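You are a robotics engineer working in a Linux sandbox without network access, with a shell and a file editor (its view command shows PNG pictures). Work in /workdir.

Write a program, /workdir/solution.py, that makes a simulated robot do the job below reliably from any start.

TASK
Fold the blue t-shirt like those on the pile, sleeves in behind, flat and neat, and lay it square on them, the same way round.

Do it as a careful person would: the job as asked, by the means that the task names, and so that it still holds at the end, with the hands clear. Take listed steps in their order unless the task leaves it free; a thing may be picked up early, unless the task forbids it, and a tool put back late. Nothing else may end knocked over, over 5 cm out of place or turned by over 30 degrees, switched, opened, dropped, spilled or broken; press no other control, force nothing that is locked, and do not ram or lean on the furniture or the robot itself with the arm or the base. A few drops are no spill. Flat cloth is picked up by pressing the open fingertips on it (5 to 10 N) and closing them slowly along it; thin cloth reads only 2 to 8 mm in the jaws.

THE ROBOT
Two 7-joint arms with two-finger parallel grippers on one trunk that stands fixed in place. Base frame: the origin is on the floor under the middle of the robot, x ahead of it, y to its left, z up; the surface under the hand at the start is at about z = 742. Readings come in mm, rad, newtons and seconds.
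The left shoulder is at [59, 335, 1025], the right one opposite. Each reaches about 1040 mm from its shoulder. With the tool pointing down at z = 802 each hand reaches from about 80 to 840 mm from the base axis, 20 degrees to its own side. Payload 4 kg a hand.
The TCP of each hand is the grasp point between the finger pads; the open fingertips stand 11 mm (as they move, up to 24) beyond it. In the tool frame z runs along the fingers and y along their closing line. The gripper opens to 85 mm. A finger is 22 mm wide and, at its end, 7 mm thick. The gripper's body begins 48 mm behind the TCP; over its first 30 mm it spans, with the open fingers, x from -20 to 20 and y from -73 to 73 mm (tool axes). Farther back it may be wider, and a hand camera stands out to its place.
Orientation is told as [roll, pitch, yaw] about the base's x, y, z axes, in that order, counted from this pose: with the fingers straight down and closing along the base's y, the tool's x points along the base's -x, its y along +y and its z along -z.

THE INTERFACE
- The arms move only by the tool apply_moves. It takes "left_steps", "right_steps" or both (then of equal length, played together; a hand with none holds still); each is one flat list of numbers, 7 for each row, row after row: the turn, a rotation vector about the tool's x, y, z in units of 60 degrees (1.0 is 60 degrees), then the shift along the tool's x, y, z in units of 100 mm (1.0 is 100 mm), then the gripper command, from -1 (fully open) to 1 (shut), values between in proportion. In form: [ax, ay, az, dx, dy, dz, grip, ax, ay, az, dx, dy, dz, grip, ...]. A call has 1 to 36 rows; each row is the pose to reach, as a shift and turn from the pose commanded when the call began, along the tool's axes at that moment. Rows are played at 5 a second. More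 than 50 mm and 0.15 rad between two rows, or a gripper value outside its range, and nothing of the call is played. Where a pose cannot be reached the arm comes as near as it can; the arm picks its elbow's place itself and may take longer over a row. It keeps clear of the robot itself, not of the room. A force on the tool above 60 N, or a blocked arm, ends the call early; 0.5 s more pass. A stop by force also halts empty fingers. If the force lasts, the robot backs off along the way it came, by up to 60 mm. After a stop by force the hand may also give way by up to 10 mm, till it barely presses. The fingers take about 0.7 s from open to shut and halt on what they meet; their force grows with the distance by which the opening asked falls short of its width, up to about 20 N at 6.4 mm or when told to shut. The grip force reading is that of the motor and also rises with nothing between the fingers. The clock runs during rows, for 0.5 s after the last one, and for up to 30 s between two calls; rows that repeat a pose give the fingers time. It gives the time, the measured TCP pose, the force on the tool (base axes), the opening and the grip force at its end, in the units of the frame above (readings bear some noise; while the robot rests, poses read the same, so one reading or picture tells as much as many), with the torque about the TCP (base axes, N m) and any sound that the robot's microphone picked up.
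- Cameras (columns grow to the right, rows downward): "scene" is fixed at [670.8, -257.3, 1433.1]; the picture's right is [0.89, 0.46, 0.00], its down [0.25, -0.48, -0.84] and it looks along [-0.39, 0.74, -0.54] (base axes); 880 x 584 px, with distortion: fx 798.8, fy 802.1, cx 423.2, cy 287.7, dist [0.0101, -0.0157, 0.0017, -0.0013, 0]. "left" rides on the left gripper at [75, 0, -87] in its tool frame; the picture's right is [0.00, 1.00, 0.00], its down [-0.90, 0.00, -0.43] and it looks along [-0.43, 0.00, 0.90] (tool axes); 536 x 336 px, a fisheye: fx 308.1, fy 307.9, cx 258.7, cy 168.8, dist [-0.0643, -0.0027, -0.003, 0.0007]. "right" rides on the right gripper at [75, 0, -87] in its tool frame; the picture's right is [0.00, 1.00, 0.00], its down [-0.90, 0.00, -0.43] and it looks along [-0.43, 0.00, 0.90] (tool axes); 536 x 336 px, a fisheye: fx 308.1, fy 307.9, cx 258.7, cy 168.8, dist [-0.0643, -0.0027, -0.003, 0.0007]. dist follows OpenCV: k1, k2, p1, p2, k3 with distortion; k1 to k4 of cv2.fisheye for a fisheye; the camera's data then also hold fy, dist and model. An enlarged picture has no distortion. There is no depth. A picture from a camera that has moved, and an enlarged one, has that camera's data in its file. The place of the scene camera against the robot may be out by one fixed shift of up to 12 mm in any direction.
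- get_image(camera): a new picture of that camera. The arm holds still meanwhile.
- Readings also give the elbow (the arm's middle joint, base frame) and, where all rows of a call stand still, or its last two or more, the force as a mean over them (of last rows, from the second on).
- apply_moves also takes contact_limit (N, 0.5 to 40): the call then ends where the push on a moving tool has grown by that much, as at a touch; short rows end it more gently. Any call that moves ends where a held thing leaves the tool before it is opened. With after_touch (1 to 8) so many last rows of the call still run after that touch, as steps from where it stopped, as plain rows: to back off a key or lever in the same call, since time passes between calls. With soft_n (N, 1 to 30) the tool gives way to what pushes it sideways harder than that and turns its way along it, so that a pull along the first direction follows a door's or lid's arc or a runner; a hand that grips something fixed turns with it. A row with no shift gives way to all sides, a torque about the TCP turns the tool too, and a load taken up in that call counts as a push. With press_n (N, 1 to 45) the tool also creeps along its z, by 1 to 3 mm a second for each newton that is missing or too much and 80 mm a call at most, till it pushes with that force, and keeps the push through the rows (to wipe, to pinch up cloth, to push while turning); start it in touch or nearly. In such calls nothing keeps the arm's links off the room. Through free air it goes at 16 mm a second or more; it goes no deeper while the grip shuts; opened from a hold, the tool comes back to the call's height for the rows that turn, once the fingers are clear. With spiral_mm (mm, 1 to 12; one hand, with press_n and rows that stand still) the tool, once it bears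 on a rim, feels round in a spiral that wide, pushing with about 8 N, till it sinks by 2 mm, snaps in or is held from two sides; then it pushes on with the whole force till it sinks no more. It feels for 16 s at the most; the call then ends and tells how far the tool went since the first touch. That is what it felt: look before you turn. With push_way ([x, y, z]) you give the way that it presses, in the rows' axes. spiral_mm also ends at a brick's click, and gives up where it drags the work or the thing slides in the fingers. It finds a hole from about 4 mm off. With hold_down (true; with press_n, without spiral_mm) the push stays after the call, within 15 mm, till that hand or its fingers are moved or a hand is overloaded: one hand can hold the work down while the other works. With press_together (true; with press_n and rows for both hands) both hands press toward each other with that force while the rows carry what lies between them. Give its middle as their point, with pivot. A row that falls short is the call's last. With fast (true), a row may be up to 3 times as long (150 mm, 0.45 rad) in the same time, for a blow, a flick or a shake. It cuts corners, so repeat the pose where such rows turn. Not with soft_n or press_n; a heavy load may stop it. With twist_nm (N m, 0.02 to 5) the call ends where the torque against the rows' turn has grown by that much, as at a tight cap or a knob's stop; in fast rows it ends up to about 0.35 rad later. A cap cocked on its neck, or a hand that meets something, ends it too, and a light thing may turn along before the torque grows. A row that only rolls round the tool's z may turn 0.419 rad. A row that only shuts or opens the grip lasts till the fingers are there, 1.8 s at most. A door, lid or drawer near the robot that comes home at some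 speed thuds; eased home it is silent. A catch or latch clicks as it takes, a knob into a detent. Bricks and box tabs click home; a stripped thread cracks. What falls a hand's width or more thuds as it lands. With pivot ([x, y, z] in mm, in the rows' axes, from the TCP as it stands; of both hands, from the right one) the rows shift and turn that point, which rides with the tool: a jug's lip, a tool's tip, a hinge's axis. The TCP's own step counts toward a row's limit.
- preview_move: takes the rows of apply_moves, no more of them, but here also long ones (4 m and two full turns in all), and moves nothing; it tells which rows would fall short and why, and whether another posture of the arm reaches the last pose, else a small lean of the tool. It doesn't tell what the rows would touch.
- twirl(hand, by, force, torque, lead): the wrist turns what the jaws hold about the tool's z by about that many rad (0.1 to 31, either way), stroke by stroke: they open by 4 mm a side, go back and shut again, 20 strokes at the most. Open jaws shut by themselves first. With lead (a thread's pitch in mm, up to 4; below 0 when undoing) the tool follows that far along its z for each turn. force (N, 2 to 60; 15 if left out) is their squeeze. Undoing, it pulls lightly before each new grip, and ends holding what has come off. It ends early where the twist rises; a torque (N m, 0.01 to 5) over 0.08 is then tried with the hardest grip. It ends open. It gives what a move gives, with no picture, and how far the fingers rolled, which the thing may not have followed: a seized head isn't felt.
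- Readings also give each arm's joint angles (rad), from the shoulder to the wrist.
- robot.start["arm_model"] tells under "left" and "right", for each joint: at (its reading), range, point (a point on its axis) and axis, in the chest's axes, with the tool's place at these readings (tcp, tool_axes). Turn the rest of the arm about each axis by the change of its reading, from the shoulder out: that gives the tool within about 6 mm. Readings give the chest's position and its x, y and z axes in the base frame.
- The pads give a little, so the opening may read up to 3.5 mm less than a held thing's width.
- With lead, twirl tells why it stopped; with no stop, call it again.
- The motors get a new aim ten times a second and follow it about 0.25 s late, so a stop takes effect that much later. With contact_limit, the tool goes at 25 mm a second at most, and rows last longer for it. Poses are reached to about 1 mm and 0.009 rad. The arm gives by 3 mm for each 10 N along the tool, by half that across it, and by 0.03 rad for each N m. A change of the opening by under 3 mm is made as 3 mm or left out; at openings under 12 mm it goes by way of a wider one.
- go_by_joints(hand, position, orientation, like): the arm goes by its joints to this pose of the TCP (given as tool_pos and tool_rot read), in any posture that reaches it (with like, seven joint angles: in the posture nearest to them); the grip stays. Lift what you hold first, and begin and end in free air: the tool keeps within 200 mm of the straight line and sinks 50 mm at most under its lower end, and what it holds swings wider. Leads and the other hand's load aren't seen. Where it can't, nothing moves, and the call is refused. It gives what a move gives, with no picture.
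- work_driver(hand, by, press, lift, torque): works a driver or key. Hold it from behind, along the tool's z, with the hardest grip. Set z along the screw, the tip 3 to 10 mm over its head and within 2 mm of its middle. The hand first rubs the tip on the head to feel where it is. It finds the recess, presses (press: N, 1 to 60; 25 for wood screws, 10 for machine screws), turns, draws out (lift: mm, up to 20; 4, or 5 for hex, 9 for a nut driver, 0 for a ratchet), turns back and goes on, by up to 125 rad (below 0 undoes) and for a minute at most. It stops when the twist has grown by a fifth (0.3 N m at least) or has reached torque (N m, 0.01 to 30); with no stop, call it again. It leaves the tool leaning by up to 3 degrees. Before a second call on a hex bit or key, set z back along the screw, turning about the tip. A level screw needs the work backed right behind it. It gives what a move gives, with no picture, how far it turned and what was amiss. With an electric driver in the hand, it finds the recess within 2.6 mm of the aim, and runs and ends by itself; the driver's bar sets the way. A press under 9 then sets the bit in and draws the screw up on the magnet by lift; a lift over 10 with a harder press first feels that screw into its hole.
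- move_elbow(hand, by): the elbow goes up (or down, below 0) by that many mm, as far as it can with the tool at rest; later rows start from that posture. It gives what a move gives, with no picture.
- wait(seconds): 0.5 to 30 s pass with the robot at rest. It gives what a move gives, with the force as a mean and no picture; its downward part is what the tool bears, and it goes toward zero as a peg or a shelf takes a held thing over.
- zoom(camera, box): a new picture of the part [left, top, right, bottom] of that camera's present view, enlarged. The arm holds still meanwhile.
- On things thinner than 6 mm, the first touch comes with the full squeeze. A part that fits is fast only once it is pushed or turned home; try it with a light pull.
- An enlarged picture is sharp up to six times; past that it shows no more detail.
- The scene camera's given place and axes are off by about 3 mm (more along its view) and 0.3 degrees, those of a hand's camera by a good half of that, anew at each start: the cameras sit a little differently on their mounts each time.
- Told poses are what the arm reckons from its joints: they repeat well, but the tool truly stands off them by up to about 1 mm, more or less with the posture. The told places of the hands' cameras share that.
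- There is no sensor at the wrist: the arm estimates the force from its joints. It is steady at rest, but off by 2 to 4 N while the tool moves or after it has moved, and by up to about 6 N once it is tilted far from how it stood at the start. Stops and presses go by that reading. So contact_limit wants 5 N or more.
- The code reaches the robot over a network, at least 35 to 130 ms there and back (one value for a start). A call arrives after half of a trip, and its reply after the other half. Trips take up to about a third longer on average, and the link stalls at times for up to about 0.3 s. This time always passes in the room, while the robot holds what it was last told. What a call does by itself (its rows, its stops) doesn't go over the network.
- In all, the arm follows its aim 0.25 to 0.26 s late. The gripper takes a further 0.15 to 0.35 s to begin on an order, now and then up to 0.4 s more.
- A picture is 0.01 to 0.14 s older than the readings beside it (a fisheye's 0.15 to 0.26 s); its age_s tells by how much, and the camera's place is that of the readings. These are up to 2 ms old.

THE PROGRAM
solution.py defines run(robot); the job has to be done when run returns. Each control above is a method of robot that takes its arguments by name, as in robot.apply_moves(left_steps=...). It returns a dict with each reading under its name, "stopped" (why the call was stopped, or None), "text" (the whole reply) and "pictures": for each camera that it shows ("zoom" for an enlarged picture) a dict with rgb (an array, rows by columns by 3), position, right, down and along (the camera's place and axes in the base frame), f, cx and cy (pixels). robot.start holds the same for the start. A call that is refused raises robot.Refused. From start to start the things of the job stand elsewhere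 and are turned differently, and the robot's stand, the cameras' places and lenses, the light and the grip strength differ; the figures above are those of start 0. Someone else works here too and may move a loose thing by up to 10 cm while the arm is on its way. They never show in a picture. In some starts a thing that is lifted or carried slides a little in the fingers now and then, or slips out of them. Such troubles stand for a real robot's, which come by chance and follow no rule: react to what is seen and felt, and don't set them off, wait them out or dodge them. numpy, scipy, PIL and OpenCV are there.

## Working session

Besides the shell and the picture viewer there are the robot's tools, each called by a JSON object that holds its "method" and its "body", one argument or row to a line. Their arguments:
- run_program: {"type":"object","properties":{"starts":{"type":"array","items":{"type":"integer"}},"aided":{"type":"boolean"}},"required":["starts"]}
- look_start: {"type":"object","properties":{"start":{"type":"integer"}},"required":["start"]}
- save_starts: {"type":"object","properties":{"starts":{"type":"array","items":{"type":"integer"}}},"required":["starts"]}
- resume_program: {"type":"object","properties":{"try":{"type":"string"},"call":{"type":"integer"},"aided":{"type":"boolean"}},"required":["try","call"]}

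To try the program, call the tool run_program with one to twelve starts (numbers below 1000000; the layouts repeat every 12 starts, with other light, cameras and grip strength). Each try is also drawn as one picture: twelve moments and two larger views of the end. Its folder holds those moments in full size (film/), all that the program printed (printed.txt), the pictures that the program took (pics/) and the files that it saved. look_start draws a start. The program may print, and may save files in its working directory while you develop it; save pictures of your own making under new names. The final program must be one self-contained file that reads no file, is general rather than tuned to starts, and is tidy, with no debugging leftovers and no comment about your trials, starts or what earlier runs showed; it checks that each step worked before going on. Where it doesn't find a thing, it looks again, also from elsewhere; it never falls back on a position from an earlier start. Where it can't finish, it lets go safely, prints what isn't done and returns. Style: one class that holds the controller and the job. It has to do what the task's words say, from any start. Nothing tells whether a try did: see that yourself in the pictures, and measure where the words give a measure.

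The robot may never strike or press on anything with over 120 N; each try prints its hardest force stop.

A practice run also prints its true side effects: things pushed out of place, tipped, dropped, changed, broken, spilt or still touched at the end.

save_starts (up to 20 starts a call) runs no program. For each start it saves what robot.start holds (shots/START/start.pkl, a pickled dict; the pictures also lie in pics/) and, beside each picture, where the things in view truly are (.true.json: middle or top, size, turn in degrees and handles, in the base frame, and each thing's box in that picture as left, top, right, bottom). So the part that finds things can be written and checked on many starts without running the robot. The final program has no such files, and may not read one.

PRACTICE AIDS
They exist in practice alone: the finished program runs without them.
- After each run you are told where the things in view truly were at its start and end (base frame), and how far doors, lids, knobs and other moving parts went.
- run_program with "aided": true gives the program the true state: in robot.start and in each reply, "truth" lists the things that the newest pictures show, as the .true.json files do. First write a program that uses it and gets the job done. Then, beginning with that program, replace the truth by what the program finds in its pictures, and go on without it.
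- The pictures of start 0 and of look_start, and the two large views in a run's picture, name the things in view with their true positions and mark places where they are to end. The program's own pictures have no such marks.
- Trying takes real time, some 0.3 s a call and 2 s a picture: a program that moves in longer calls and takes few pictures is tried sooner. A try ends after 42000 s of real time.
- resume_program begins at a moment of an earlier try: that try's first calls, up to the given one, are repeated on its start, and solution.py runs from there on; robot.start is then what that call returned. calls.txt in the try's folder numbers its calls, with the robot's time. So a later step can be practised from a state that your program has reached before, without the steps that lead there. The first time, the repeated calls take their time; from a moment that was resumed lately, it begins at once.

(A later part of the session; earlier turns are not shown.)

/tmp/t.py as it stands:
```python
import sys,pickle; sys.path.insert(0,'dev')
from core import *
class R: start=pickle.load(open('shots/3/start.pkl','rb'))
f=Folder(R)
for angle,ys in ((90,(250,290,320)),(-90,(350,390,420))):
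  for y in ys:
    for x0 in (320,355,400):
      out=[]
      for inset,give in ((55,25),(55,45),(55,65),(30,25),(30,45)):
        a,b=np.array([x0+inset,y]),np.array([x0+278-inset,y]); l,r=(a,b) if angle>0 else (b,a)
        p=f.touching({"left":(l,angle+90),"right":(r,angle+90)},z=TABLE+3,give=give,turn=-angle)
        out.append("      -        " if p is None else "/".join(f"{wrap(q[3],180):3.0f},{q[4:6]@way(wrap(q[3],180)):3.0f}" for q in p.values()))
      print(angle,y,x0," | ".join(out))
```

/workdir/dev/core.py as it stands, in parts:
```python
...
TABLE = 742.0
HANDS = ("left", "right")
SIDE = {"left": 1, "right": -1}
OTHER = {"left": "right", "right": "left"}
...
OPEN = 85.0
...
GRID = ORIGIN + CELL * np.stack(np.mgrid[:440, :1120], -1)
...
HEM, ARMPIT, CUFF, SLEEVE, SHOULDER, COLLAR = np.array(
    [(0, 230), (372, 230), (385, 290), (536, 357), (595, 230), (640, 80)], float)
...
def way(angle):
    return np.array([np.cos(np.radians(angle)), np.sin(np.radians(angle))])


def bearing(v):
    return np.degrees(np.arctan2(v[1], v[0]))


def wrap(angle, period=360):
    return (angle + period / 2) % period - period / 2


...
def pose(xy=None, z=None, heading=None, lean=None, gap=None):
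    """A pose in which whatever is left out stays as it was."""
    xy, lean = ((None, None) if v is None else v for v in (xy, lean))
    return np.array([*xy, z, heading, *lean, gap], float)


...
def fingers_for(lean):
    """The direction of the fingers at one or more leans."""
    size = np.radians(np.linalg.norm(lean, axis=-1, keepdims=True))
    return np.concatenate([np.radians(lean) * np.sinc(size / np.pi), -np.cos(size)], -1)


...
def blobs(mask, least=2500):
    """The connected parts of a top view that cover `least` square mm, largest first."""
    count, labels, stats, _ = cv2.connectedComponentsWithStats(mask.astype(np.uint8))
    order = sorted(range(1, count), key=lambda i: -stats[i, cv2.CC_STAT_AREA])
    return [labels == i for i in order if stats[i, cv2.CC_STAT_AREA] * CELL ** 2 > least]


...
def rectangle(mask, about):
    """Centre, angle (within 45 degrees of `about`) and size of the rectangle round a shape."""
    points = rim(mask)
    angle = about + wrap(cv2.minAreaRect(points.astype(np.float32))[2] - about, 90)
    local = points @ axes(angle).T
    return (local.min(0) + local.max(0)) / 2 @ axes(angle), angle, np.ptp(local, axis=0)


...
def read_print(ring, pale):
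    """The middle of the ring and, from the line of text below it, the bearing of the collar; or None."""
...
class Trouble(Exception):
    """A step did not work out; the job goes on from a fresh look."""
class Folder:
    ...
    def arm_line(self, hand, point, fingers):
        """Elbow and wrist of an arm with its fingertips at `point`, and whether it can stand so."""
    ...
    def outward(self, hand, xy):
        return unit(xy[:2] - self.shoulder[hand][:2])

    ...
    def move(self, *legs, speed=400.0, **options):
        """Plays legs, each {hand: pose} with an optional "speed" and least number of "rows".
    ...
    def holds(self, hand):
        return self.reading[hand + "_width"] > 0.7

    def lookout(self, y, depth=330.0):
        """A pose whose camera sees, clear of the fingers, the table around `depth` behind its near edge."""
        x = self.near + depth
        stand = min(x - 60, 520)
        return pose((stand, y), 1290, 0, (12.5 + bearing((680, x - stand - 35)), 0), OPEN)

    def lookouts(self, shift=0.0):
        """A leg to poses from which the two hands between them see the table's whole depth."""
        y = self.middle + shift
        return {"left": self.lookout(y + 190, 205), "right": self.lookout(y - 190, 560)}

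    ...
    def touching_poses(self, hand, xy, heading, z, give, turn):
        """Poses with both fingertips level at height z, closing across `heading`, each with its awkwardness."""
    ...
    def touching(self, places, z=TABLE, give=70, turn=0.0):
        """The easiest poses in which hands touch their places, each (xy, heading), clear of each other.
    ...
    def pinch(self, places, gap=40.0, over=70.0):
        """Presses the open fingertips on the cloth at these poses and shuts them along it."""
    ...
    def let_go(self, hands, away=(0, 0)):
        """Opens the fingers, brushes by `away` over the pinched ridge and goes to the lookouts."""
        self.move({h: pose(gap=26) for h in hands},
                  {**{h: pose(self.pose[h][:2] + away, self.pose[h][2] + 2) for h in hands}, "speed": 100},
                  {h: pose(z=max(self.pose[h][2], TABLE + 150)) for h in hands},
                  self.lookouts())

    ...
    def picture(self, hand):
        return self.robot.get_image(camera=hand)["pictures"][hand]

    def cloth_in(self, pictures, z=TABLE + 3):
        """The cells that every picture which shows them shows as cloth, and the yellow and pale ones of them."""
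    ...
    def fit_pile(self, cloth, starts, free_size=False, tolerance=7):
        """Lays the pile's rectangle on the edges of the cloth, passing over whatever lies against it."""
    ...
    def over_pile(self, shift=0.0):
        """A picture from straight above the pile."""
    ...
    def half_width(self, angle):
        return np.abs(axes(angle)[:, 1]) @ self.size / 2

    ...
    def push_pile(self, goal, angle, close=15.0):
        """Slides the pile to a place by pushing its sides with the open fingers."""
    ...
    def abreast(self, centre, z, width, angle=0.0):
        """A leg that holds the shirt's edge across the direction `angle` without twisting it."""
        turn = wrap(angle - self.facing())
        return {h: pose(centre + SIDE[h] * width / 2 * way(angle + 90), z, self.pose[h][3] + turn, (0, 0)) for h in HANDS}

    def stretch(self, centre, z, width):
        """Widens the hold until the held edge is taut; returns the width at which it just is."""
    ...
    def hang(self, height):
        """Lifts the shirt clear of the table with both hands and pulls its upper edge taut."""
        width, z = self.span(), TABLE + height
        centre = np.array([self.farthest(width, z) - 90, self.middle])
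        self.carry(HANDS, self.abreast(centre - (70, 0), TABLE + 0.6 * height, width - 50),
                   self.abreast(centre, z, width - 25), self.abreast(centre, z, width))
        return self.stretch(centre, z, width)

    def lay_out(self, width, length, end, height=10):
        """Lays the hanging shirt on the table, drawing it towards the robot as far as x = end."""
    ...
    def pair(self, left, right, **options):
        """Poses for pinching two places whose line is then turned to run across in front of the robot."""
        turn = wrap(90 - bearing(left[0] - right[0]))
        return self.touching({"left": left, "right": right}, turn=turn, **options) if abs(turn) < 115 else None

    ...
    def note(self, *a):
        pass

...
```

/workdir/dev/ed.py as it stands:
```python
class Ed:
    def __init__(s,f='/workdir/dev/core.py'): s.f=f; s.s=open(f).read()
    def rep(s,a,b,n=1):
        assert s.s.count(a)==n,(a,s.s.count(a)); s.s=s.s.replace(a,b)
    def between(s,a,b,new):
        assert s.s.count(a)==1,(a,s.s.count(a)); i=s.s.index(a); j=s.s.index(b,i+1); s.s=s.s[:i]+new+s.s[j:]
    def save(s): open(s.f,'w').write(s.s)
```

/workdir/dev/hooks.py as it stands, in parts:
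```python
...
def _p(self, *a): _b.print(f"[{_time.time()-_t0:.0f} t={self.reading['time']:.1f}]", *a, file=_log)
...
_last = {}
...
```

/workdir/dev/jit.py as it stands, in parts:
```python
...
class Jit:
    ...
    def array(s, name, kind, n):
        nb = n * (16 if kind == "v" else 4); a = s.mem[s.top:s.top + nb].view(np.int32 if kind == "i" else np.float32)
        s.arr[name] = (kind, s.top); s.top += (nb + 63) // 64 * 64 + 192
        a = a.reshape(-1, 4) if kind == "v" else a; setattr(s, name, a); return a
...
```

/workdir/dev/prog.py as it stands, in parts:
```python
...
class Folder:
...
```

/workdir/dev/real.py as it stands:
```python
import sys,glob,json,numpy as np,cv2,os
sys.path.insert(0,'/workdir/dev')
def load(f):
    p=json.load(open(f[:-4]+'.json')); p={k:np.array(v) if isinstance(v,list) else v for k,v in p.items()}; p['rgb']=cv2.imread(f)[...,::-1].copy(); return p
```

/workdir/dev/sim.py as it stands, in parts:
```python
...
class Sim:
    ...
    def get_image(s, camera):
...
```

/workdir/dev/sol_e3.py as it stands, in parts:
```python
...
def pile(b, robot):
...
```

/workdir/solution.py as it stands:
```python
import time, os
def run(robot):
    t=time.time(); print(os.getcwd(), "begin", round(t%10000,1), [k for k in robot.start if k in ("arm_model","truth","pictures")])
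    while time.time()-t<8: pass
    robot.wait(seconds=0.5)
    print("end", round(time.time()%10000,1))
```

```bash
cd /workdir; python3 - <<'EOF'
import sys; sys.path.insert(0,'dev')
from ed import Ed
e=Ed(); rep,between=e.rep,e.between
between('    def touching_poses(self','    def touching(self','''    def touching_poses(self, hand, xy, heading, z, give, turn):
        """Poses with both fingertips level at height z, closing across `heading`, each with its awkwardness."""
        out, sizes, found = bearing(self.outward(hand, xy)), np.arange(-48.0, 49, 4), []
        for skew in np.linspace(-give, give, 7) if give else (0,):
            for own in out + wrap(heading + skew + np.array([0, 180]) - out):
                twist = max(abs(own - out), abs(own + turn))
                if twist < 163:
                    good = self.arm_line(hand, np.array([*xy, z + 15]), fingers_for(sizes[:, None] * way(own)))[2]
                    found += sorted(((abs(size) + 25 * (skew / max(give, 1)) ** 2 + 0.3 * max(twist - 90, 0),
                                      pose(xy, z + 11 * np.sin(np.radians(abs(size))), own, size * way(own)))
                                     for size in sizes[good]), key=lambda f: f[0])[:7]
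        return sorted(found, key=lambda f: f[0])[:70]

''')
rep('''        self.move({h: pose(p[:2], p[2] + over, p[3], p[4:6], gap) for h, p in places.items()},
                  {**{h: pose(z=z + 9) for h, z in low.items()}, "speed": 250},
                  {**{h: pose(z=z) for h, z in low.items()}, "rows": 2})
''','''        above = {h: pose(p[:2], p[2] + over, p[3], p[4:6], gap) for h, p in places.items()}
        for hand, p in places.items():
            above = {**self.out_of_the_way(OTHER[hand], p[1]), **above}
        if not self.move(above, {**{h: pose(z=z + 9) for h, z in low.items()}, "speed": 250},
                         {**{h: pose(z=z) for h, z in low.items()}, "rows": 2}):
            raise Trouble("the fingers did not get down to the cloth")
''')
rep('''    def take_up_posture(self''','''    def out_of_the_way(self, hand, y):
        """A leg that takes a hand, if it is free, to its own side of the place y."""
        idle = self.pose[hand][6] > 10 and SIDE[hand] * (self.pose[hand][1] - y) < 380
        return {hand: self.lookout(y + SIDE[hand] * 420)} if idle else {}

    def take_up_posture(self''')
between('        other, x, y = OTHER[hand], np.clip(self.pile','        return self.picture(hand)','''        x, y = np.clip(self.pile[0] + 20, 470, 600), self.pile[1] + shift
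        self.move({hand: pose((x, y), 1310, 0, (21 + (self.pile[0] + 20 - x) / 12, 0), OPEN),
                   **self.out_of_the_way(OTHER[hand], y)})
''')
rep('''{OTHER[hand]: self.lookout(-SIDE[hand] * 450),
''','''{**self.out_of_the_way(OTHER[hand], SIDE[hand] * min(SIDE[hand] * start[1], SIDE[hand] * end[1])),
''')
rep('''            self.move({hand: pose(z=TABLE + 60)}, {hand: pose(gap=50)},
                      {hand: pose(z=TABLE + 200), other: self.lookout(self.pose[other][1] - SIDE[hand] * 400)})
''','''            self.move({hand: pose(z=TABLE + 60)}, {hand: pose(gap=50)}, {hand: pose(z=TABLE + 200)})
''')
between('        holding = [h for h in HANDS if self.pose[h][6] < 10','    # ------------------------------------------------------------------ seeing','''        holding = [h for h in HANDS if self.pose[h][6] < 10 and self.holds(h)]
        self.move({h: pose(z=max(self.pose[h][2], TABLE + 400), gap=None if h in holding else OPEN) for h in HANDS})
        if holding:
            shift = self.middle - np.mean([self.pose[h][1] for h in holding])
            self.move({**self.out_of_the_way(OTHER[holding[0]], self.middle),
                       **{h: pose((self.near + 300, self.pose[h][1] + shift), lean=(0, 0)) for h in holding}},
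                      {h: pose(z=TABLE + 100) for h in holding}, {h: pose(gap=OPEN) for h in holding},
                      {h: pose(z=TABLE + 400) for h in holding})
        self.stand_back()

    def stand_back(self, shift=0.0):
        """Goes to the lookouts, and unwinds an arm that has got twisted."""
        arrived = self.move(self.lookouts(shift))
        for hand in HANDS:
            if not arrived or (np.abs(self.reading[hand + "_joint angles"])[[0, 2, 4]] > (2.0, 1.3, 1.6)).any():
                self.take_up_posture(hand)

''')
rep('self.move(self.lookouts(np.clip(self.middle + shift, -400, 400) - self.middle))','self.stand_back(np.clip(self.middle + shift, -400, 400) - self.middle)')
rep('''    def abreast(self, centre, z, width, angle=0.0):
        """A leg that holds the shirt's edge across the direction `angle` without twisting it."""
        turn = wrap(angle - self.facing())
        return {h: pose(centre + SIDE[h] * width / 2 * way(angle + 90), z, self.pose[h][3] + turn, (0, 0)) for h in HANDS}
''','''    def abreast(self, centre, z, width, angle=0.0):
        """A leg that holds the shirt's edge across the direction `angle` without twisting it."""
        turn, splay = wrap(angle - self.facing()), np.clip((300 - width) / 8, 0, 16)
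        return {h: pose(centre + SIDE[h] * width / 2 * way(angle + 90), z, self.pose[h][3] + turn,
                        -SIDE[h] * splay * way(angle + 90)) for h in HANDS}
''')
rep('def stretch(self, centre, z, width):','def stretch(self, centre, z, width, most):')
rep('''            if width > 790:
                break
            width += 22
''','''            if width >= most:
                break
            width = min(width + 22, most)
''')
rep('def hang(self, height):','def hang(self, height, most=800):')
rep('return self.stretch(centre, z, width)','return self.stretch(centre, z, width, most)')
rep('self.lay_out(self.hang(540), 500,','self.lay_out(self.hang(540, most=SHOULDER[0] + 15), 500,')
rep('''        y, z = self.middle, TABLE + length + 20
''','''        y, z = self.middle, TABLE + length + 20
        if TABLE + height < self.top + 10:
            y = self.side * max(self.side * y, self.side * self.pile[1] + self.half_width(self.pile_angle) + width / 2 + 50)
''')
between('        choices = []\n        for side in (1, -1):\n            for ends','    def free_hem','''        centre, choices = GRID[shape].mean(0), []
        for side in (1, -1):
            for ends in ((hems[side], sleeves[side]), (sleeves[side], hems[side]), (hems[side], hems[-side])):
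                (left, _), (right, _) = corners = [place for place, _ in ends]
                facing = bearing(left - right) - 90
                same_face = (centre - right) @ way(facing) > 0
                lays = (same_face != face_up) + 1.2 * (ends[1] is hems[-side]) + 2.5 * (same_face and abs(wrap(facing)) < 35)
                places = self.pair(*corners)
                if places:
                    choices.append((lays + sum(off for _, off in ends) / 70 + self.chance.normal(0, 0.15), places))
        return min(choices, key=lambda c: c[0])[1] if choices else None

''')
rep('''        self.pinch(self.touching({"left": (left, angle + 90), "right": (right, angle + 90)},
                                 z=TABLE + 3, give=25, turn=self.pile_angle - angle), gap=36)
''','''        places = {"left": (left, angle + 90), "right": (right, angle + 90)}
        poses = (self.touching(places, TABLE + 3, give, self.pile_angle - angle) for give in (25, 50))
        self.pinch(next(filter(None, poses), None), gap=36)
''')
rep('''        self.let_go(HANDS, away=-30 * along)
''','''        self.let_go(HANDS, away=-30 * along)

    def inspect(self):
        """Measures the pile with the shirt on it."""
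        pictures = [self.over_pile(shift) for shift in (-60, 60)]
        self.top += 12
        cloth, ring, pale = self.cloth_in(pictures, self.top)
        self.note("inspect", rectangle(blobs(cloth)[0], self.pile_angle), read_print(ring, pale))
        self.fit_pile(cloth, [(*self.pile, self.pile_angle)], free_size=True, tolerance=12)
''')
rep('''                self.push_pile(*self.home, close=25)
''','''                self.inspect()
                self.push_pile(*self.home, close=25)
''')
rep('abs(self.pile_angle - angle) < 12','abs(self.pile_angle - angle) < close')
rep('self.fit_pile(cloth, [(*(self.pile + s), self.pile_angle) for s in shifts])','self.fit_pile(cloth, [(*(self.pile + s), self.pile_angle) for s in shifts], tolerance=9)')
rep('''            except Trouble as trouble:''','''            except (Trouble, self.robot.Refused) as trouble:''')
e.save()
EOF
python3 /tmp/t.py | head -9; (G=1 ./loc "0 1 2 3 5 7 8 10" limit=300 );  grep -h '!!' sim/{0,1,2,3,5,7,8,10}/out.txt | cut -c1-130
```

```text
90 250 320       -         | -45,  8/ 45,  8 | -43,  8/ 43,  8 |   0,  0/ 25, 12 |  30,  4/ 30, 12
90 250 355       -         | -30, 12/ 45, 12 | -43, 12/ 43, 12 |   0,  8/  8, 20 |  15,  8/ 30, 16
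90 250 400       -         | -30, 12/ 30, 20 | -43, 12/ 65, 20 |   0, 12/ 17, 24 | -30, 12/ 30, 24
90 290 320       -         | -30,  4/ 45, 16 | -43,  4/ 65, 16 |       -         |  15,  0/ 30, 20
90 290 355 -25, 12/ 25, 20 | -30, 12/ 30, 20 | -43, 12/ 65, 20 |   8,  8/ 25, 24 | -30,  4/ 45, 20
90 290 400       -         | -30, 12/ 45, 24 | -43, 12/ 65, 24 |   0, 12/ 25, 28 | -30, 12/ 30, 28
90 320 320       -         | -30,  4/ 45, 20 | -22,  4/ 65, 20 |       -         |  30,  0/ 45, 24
90 320 355       -         | -30, 12/ 45, 24 | -22, 12/ 65, 24 |       -         | -30,  4/ 45, 28
90 320 400       -         | -30, 12/ 45, 28 | -22, 12/ 65, 28 |       -         | -30,  8/ 45, 32
RESULT 0 bad t=200 awake=101 over(near,far,right,left)=[-1, 10, 29, 12] neck=[187, -59] up=1.00 top=93 pile=25/1 maxF=24 KB=7000 wall=30 warn: ['arms close']  l:15,609 l:h-&-159,0 r:290,557&245,587 l:s- l:h+ r:s+&283,558 l:133,5 r:136,615 l:-155,7 r:-157,606 l:-218,265&-99,264 r:72,270&198,270
RESULT 1 bad t=247 awake=120 over(near,far,right,left)=[1, 16, 20, 51] neck=[178, 49] up=1.00 top=83 pile=9/-0 maxF=17 KB=4000 wall=35 warn: []  r:h+ r:s- l:h+ l:s+ l:h- r:s- l:h+ r:s+ l:142,10 r:157,606 l:-125,15 r:-136,616 l:-218,265&-85,272 r:90,270&212,273
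RESULT 3 bad t=203 awake=91 over(near,far,right,left)=[12, 10, 50, 25] neck=[182, 48] up=1.00 top=89 pile=16/0 maxF=14 KB=7000 wall=29 warn: []  l:-221,173 l:s+ r:h-&h- l:s- l:-155,612 r:-108,20 l:136,615 r:h+ l:-189,264&-62,275 r:222,293&99,280
RESULT 2 bad t=286 awake=173 over(near,far,right,left)=[-7, 11, 28, 24] neck=[167, 22] up=1.00 top=80 pile=0/0 maxF=18 KB=7000 wall=50 warn: []  l:-115,609 l:42,6&80,15 l:s- r:h+ l:s+ l:s- r:-219,212 l:h+ l:s- r:h+ l:29,596 l:s- r:-93,7 l:-143,608 r:-48,7 l:155,612 r:230,79 l:-139,256&-13,272 r:161,301
RESULT 5 bad t=195 awake=99 over(near,far,right,left)=[-4, 15, 22, 18] neck=[185, -18] up=1.00 top=90 pile=11/-1 maxF=13 KB=7000 wall=30 warn: []  l:230,141&153,598 l:h- l:s+ r:h- l:s- l:-162,607 r:-142,10 l:123,615 r:143,16 l:-207,264&-90,270 r:72,270&188,275
RESULT 7 bad t=207 awake=100 over(near,far,right,left)=[1, 31, 21, 45] neck=[191, -24] up=1.00 top=87 pile=19/-0 maxF=20 KB=7000 wall=29 warn: []  l:-145,475&-157,506&-121,522 l:h+ r:s- l:s+ l:h+ r:s+ l:138,8 r:154,602 l:-152,15 r:-136,616 l:-212,273&-80,275 r:81,264&207,265
RESULT 8 bad t=182 awake=103 over(near,far,right,left)=[-2, 15, 21, 31] neck=[185, 26] up=1.00 top=85 pile=0/0 maxF=16 KB=7000 wall=30 warn: ['arms close']  l:-101,617 l:h+ r:s- l:h- l:h+ r:s+ l:138,8 r:151,606 l:-143,15 r:-136,616 l:-207,275&-80,275 r:225,254&90,264
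RESULT 10 bad t=201 awake=114 over(near,far,right,left)=[-2, 19, -3, 20] neck=[186, 5] up=1.00 top=90 pile=4/-1 maxF=25 KB=7000 wall=33 warn: []  l:215,119 l:-285,569&s- r:h+ l:s+ l:h- r:h+ l:-306,550 r:h- l:-149,616 r:-142,10 l:136,615 r:142,10 l:-207,264&-80,275 r:76,272&207,275
!! 168.5 arms close [20.  0.  1.] [array([586., 344., 883.]), array([413., 339., 883.])]
!! 162.5 arms close [21.  1.  1.] [array([ 594.,  137., 1002.]), array([ 413.,  134., 1002.])]
```

```bash
cd /workdir; cat >> dev/hooks.py <<'EOF'
def _picture(self, hand):
    reply = self.robot.get_image(camera=hand); _last[hand] = reply["pictures"][hand]
    for T in reply.get("truth", ()):
        if "own_corners" in T: _p(self, "  truth", {k: np.round(v).astype(int).tolist() for k, v in T.items() if k in ("own_corners", "neck", "size", "centre")})
    return _last[hand]
Folder.picture = _picture
_CAP = dict(shake_out=150, lay_from_corners=205, trail=175)
def _cap(name):
    f = getattr(Folder, name)
    def g(self, *a, **k):
        if self.reading["time"] - self.robot.start["time"] > _CAP[name] and "truth" in self.robot.start: raise KeyboardInterrupt
        return f(self, *a, **k)
    setattr(Folder, name, g)
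for _k in _CAP: _cap(_k)
def run(robot):
    try: Folder(robot).run()
    except KeyboardInterrupt: print("capped")
    except Exception:
        import traceback; print(traceback.format_exc()[-600:])
EOF
./loc 6 limit=60; ./mk; cp dev/prog.py solution.py
```

```text
RESULT 6 bad t=60 awake=28 over(near,far,right,left)=[-497, 177, -217, 730] neck=[340, 674] up=0.11 top=610 pile=0/0 maxF=16 KB=4000 wall=11 warn: []  
```

{"method": "run_program", "body": {
  "starts": [110,111,114,115,116,117],
  "aided": true
}}

```text
start 110: the program ran to its end; ended at 22 s after 9 calls; force stops 0; side effects: none; picture: runs/009_start110/film.png
truly, at the start (base frame, mm): blue t-shirt middle [411.0, 185.0, 783.0], its own corners (two of the hem, then the upper outer ends) [[290.0, 262.0, 744.0], [416.0, 203.0, 743.0], [308.0, 132.0, 745.0], [363.0, 279.0, 743.0]], the middle of its top edge [544.0, 141.0, 751.0], 13% lying open; folded blue t-shirt middle [428.0, -248.0, 771.0], turned -84.0 degrees; folded blue t-shirt middle [433.0, -250.0, 751.0], turned -87.0 degrees
truly, at the end (base frame, mm): blue t-shirt middle [411.0, 185.0, 783.0], its own corners (two of the hem, then the upper outer ends) [[290.0, 262.0, 744.0], [416.0, 203.0, 743.0], [308.0, 132.0, 745.0], [363.0, 279.0, 743.0]], the middle of its top edge [544.0, 141.0, 751.0], 13% lying open
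 self.rows_for(now, goal, leg.get("speed", speed), leg.get("rows", 1))
            ~~~~~~~~~~~~~^^^^^^^^^^^^^^^^^^^^^^^^^^^^^^^^^^^^^^^^^^^^^^^^^^^^^^^^
  File "solution.py", line 262, in rows_for
    samples = [at(share) for share in shares]
               ~~^^^^^^^
  File "solution.py", line 259, in at
    return {h: (*self.tool_frame(h, p), p[6]) for h, p in poses.items()}
                 ~~~~~~~~~~~~~~~^^^^^^
  File "solution.py", line 240, in tool_frame
    raise Trouble(f"the {hand} hand cannot reach {np.round(p[:3])}")
<run_path>.Trouble: the left hand cannot reach [ 287.  218. 1290.]

start 111: the program ran to its end; ended at 19 s after 9 calls; force stops 0; side effects: none; picture: runs/009_start111/film.png
truly, at the start (base frame, mm): blue t-shirt middle [512.0, 587.0, 783.0], its own corners (two of the hem, then the upper outer ends) [[383.0, 649.0, 744.0], [515.0, 606.0, 743.0], [416.0, 522.0, 745.0], [454.0, 675.0, 743.0]], the middle of its top edge [650.0, 559.0, 751.0], 13% lying open; folded blue t-shirt middle [549.0, 146.0, 771.0], turned -110.0 degrees; folded blue t-shirt middle [548.0, 146.0, 751.0], turned -113.0 degrees
truly, at the end (base frame, mm): blue t-shirt middle [512.0, 587.0, 783.0], its own corners (two of the hem, then the upper outer ends) [[383.0, 649.0, 744.0], [515.0, 606.0, 743.0], [416.0, 522.0, 745.0], [454.0, 675.0, 743.0]], the middle of its top edge [650.0, 559.0, 751.0], 13% lying open
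 self.rows_for(now, goal, leg.get("speed", speed), leg.get("rows", 1))
            ~~~~~~~~~~~~~^^^^^^^^^^^^^^^^^^^^^^^^^^^^^^^^^^^^^^^^^^^^^^^^^^^^^^^^
  File "solution.py", line 262, in rows_for
    samples = [at(share) for share in shares]
               ~~^^^^^^^
  File "solution.py", line 259, in at
    return {h: (*self.tool_frame(h, p), p[6]) for h, p in poses.items()}
                 ~~~~~~~~~~~~~~~^^^^^^
  File "solution.py", line 240, in tool_frame
    raise Trouble(f"the {hand} hand cannot reach {np.round(p[:3])}")
<run_path>.Trouble: the left hand cannot reach [ 271.  194. 1292.]

start 114: the program ran to its end; ended at 25 s after 9 calls; force stops 0; side effects: none; picture: runs/009_start114/film.png
truly, at the start (base frame, mm): blue t-shirt middle [585.0, 144.0, 783.0], its own corners (two of the hem, then the upper outer ends) [[444.0, 169.0, 744.0], [583.0, 163.0, 743.0], [510.0, 56.0, 745.0], [506.0, 213.0, 743.0]], the middle of its top edge [726.0, 154.0, 751.0], 13% lying open; folded blue t-shirt middle [556.0, -334.0, 771.0], turned -88.0 degrees; folded blue t-shirt middle [561.0, -340.0, 751.0], turned -90.0 degrees
truly, at the end (base frame, mm): blue t-shirt middle [585.0, 144.0, 783.0], its own corners (two of the hem, then the upper outer ends) [[444.0, 169.0, 744.0], [583.0, 163.0, 743.0], [510.0, 56.0, 745.0], [506.0, 213.0, 743.0]], the middle of its top edge [726.0, 154.0, 751.0], 13% lying open
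 self.rows_for(now, goal, leg.get("speed", speed), leg.get("rows", 1))
            ~~~~~~~~~~~~~^^^^^^^^^^^^^^^^^^^^^^^^^^^^^^^^^^^^^^^^^^^^^^^^^^^^^^^^
  File "solution.py", line 262, in rows_for
    samples = [at(share) for share in shares]
               ~~^^^^^^^
  File "solution.py", line 259, in at
    return {h: (*self.tool_frame(h, p), p[6]) for h, p in poses.items()}
                 ~~~~~~~~~~~~~~~^^^^^^
  File "solution.py", line 240, in tool_frame
    raise Trouble(f"the {hand} hand cannot reach {np.round(p[:3])}")
<run_path>.Trouble: the left hand cannot reach [ 270.  190. 1290.]

start 115: the program ran to its end; ended at 25 s after 9 calls; force stops 0; side effects: none; picture: runs/009_start115/film.png
truly, at the start (base frame, mm): blue t-shirt middle [421.0, -10.0, 783.0], its own corners (two of the hem, then the upper outer ends) [[287.0, 40.0, 744.0], [422.0, 9.0, 743.0], [332.0, -83.0, 745.0], [356.0, 72.0, 743.0]], the middle of its top edge [561.0, -25.0, 751.0], 13% lying open; folded blue t-shirt middle [518.0, -572.0, 771.0], turned -72.0 degrees
truly, at the end (base frame, mm): blue t-shirt middle [421.0, -10.0, 783.0], its own corners (two of the hem, then the upper outer ends) [[287.0, 40.0, 744.0], [422.0, 9.0, 743.0], [332.0, -83.0, 745.0], [356.0, 72.0, 743.0]], the middle of its top edge [561.0, -25.0, 751.0], 13% lying open
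 self.rows_for(now, goal, leg.get("speed", speed), leg.get("rows", 1))
            ~~~~~~~~~~~~~^^^^^^^^^^^^^^^^^^^^^^^^^^^^^^^^^^^^^^^^^^^^^^^^^^^^^^^^
  File "solution.py", line 262, in rows_for
    samples = [at(share) for share in shares]
               ~~^^^^^^^
  File "solution.py", line 259, in at
    return {h: (*self.tool_frame(h, p), p[6]) for h, p in poses.items()}
                 ~~~~~~~~~~~~~~~^^^^^^
  File "solution.py", line 240, in tool_frame
    raise Trouble(f"the {hand} hand cannot reach {np.round(p[:3])}")
<run_path>.Trouble: the left hand cannot reach [ 270.  190. 1290.]

start 116: the program ran to its end; ended at 20 s after 9 calls; force stops 0; side effects: none; picture: runs/009_start116/film.png
truly, at the start (base frame, mm): blue t-shirt middle [454.0, 178.0, 783.0], its own corners (two of the hem, then the upper outer ends) [[330.0, 250.0, 744.0], [458.0, 197.0, 743.0], [353.0, 121.0, 745.0], [403.0, 270.0, 743.0]], the middle of its top edge [589.0, 139.0, 751.0], 13% lying open; folded blue t-shirt middle [462.0, -347.0, 771.0], turned -85.0 degrees
truly, at the end (base frame, mm): blue t-shirt middle [454.0, 178.0, 783.0], its own corners (two of the hem, then the upper outer ends) [[330.0, 250.0, 744.0], [458.0, 197.0, 743.0], [353.0, 121.0, 745.0], [403.0, 270.0, 743.0]], the middle of its top edge [589.0, 139.0, 751.0], 13% lying open
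 self.rows_for(now, goal, leg.get("speed", speed), leg.get("rows", 1))
            ~~~~~~~~~~~~~^^^^^^^^^^^^^^^^^^^^^^^^^^^^^^^^^^^^^^^^^^^^^^^^^^^^^^^^
  File "solution.py", line 262, in rows_for
    samples = [at(share) for share in shares]
               ~~^^^^^^^
  File "solution.py", line 259, in at
    return {h: (*self.tool_frame(h, p), p[6]) for h, p in poses.items()}
                 ~~~~~~~~~~~~~~~^^^^^^
  File "solution.py", line 240, in tool_frame
    raise Trouble(f"the {hand} hand cannot reach {np.round(p[:3])}")
<run_path>.Trouble: the left hand cannot reach [ 270.  190. 1290.]

start 117: the program ran to its end; ended at 22 s after 9 calls; force stops 0; side effects: none; picture: runs/009_start117/film.png
truly, at the start (base frame, mm): blue t-shirt middle [598.0, -402.0, 783.0], its own corners (two of the hem, then the upper outer ends) [[491.0, -308.0, 744.0], [606.0, -386.0, 743.0], [488.0, -439.0, 745.0], [566.0, -302.0, 743.0]], the middle of its top edge [723.0, -467.0, 751.0], 13% lying open; folded blue t-shirt middle [553.0, -707.0, 771.0], turned -90.0 degrees
truly, at the end (base frame, mm): blue t-shirt middle [598.0, -402.0, 783.0], its own corners (two of the hem, then the upper outer ends) [[491.0, -308.0, 744.0], [606.0, -386.0, 743.0], [488.0, -439.0, 745.0], [566.0, -302.0, 743.0]], the middle of its top edge [723.0, -467.0, 751.0], 13% lying open
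 self.rows_for(now, goal, leg.get("speed", speed), leg.get("rows", 1))
            ~~~~~~~~~~~~~^^^^^^^^^^^^^^^^^^^^^^^^^^^^^^^^^^^^^^^^^^^^^^^^^^^^^^^^
  File "solution.py", line 262, in rows_for
    samples = [at(share) for share in shares]
               ~~^^^^^^^
  File "solution.py", line 259, in at
    return {h: (*self.tool_frame(h, p), p[6]) for h, p in poses.items()}
                 ~~~~~~~~~~~~~~~^^^^^^
  File "solution.py", line 240, in tool_frame
    raise Trouble(f"the {hand} hand cannot reach {np.round(p[:3])}")
<run_path>.Trouble: the left hand cannot reach [ 270.  190. 1290.]
```

```bash
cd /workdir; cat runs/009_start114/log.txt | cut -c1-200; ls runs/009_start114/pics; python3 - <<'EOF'
import sys; sys.path.insert(0,'dev')
from real import *; from core import *
rows=[]
for n in (110,111,114,117):
    fs=sorted(glob.glob(f'runs/009_start{n}/pics/00[1-9]*.png'))
    rows.append(np.hstack([cv2.resize(cv2.imread(f),(450,282),interpolation=cv2.INTER_AREA) for f in fs[:4]]))
cv2.imwrite('v/a.png',np.vstack(rows))
EOF
```

```text
[44 t=20.4]   mv l[345, 190, 1290, 0, 14, 0, 85] F-0,1 w85.3 r[520, -190, 1290, 0, 29, 0, 85] F-2,1 w85.3  
[45 t=20.4]   truth {'centre': [585, 144, 783], 'own_corners': [[444, 169, 744], [583, 163, 743], [510, 56, 745], [506, 213, 743]], 'neck': [726, 154, 751]}
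[47 t=20.4]   truth {'centre': [585, 144, 783], 'own_corners': [[444, 169, 744], [583, 163, 743], [510, 56, 745], [506, 213, 743]], 'neck': [726, 154, 751]}
[47 t=20.4] pile [551, -330] 2.5 [350, 275] 777.0
[52 t=23.1]   mv r[571, -420, 1310, 0, 21, 0, 85] F-3,0 w85.3  
[54 t=23.1]   truth {'centre': [585, 144, 783], 'own_corners': [[444, 169, 744], [583, 163, 743], [510, 56, 745], [506, 213, 743]], 'neck': [726, 154, 751]}
[57 t=24.4]   mv r[571, -240, 1310, 0, 21, 0, 85] F-2,-2 w85.3  
[58 t=24.4]   truth {'centre': [585, 144, 783], 'own_corners': [[444, 169, 744], [583, 163, 743], [510, 56, 745], [506, 213, 743]], 'neck': [726, 154, 751]}
[59 t=24.4] pile [554, -330] 2.27 [350, 275] 777.0
[59 t=24.4] pile [553, -332] 1.84 [355, 277] 762.0
[59 t=24.4] TROUBLE in move the left hand cannot reach [ 270.  190. 1290.]
000_left.json
000_left.png
000_right.json
000_right.png
000_scene.json
000_scene.png
006_left.json
006_left.png
007_right.json
007_right.png
009_right.json
009_right.png
011_right.json
011_right.png
```

View /workdir/v/a.png

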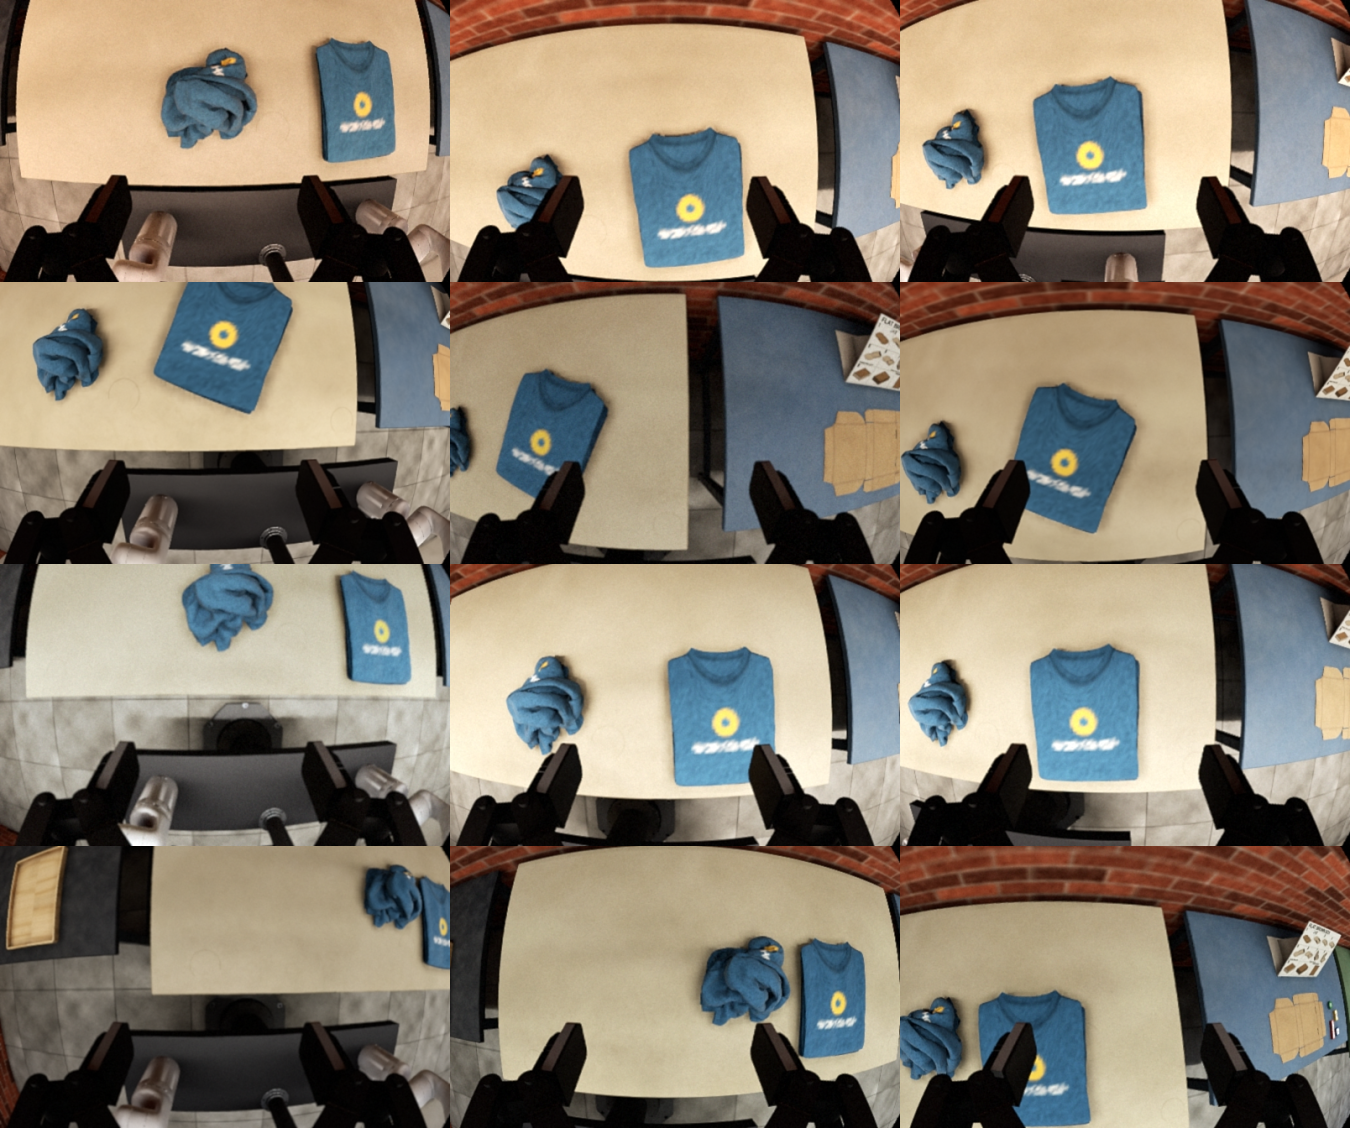

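```bash
cd /workdir; wc -l dev/*.py; ls runs
```

```text
    97 dev/base.py
    26 dev/cam.py
   168 dev/cloth.py
   900 dev/core.py
   674 dev/core_v1.py
    15 dev/e1.py
    64 dev/e2.py
   117 dev/e3.py
     7 dev/ed.py
    64 dev/hooks.py
   121 dev/jit.py
    11 dev/k1.py
    28 dev/kin.py
     5 dev/lg.py
    39 dev/mock.py
   964 dev/prog.py
     4 dev/real.py
    92 dev/rig.py
    13 dev/sheet.py
   220 dev/sim.py
   334 dev/sol_e3.py
     8 dev/strip.py
    18 dev/t1.py
    24 dev/tc.py
    16 dev/tops.py
    15 dev/tv.py
    16 dev/tv2.py
  4060 total
002_start2
003_start2
004_start4
004_start7
004_start8
006_start1
006_start13
006_start19
006_start31
006_start67
006_start7
006_start8
007_start7
008_start7
009_start110
009_start111
009_start114
009_start115
009_start116
009_start117
```

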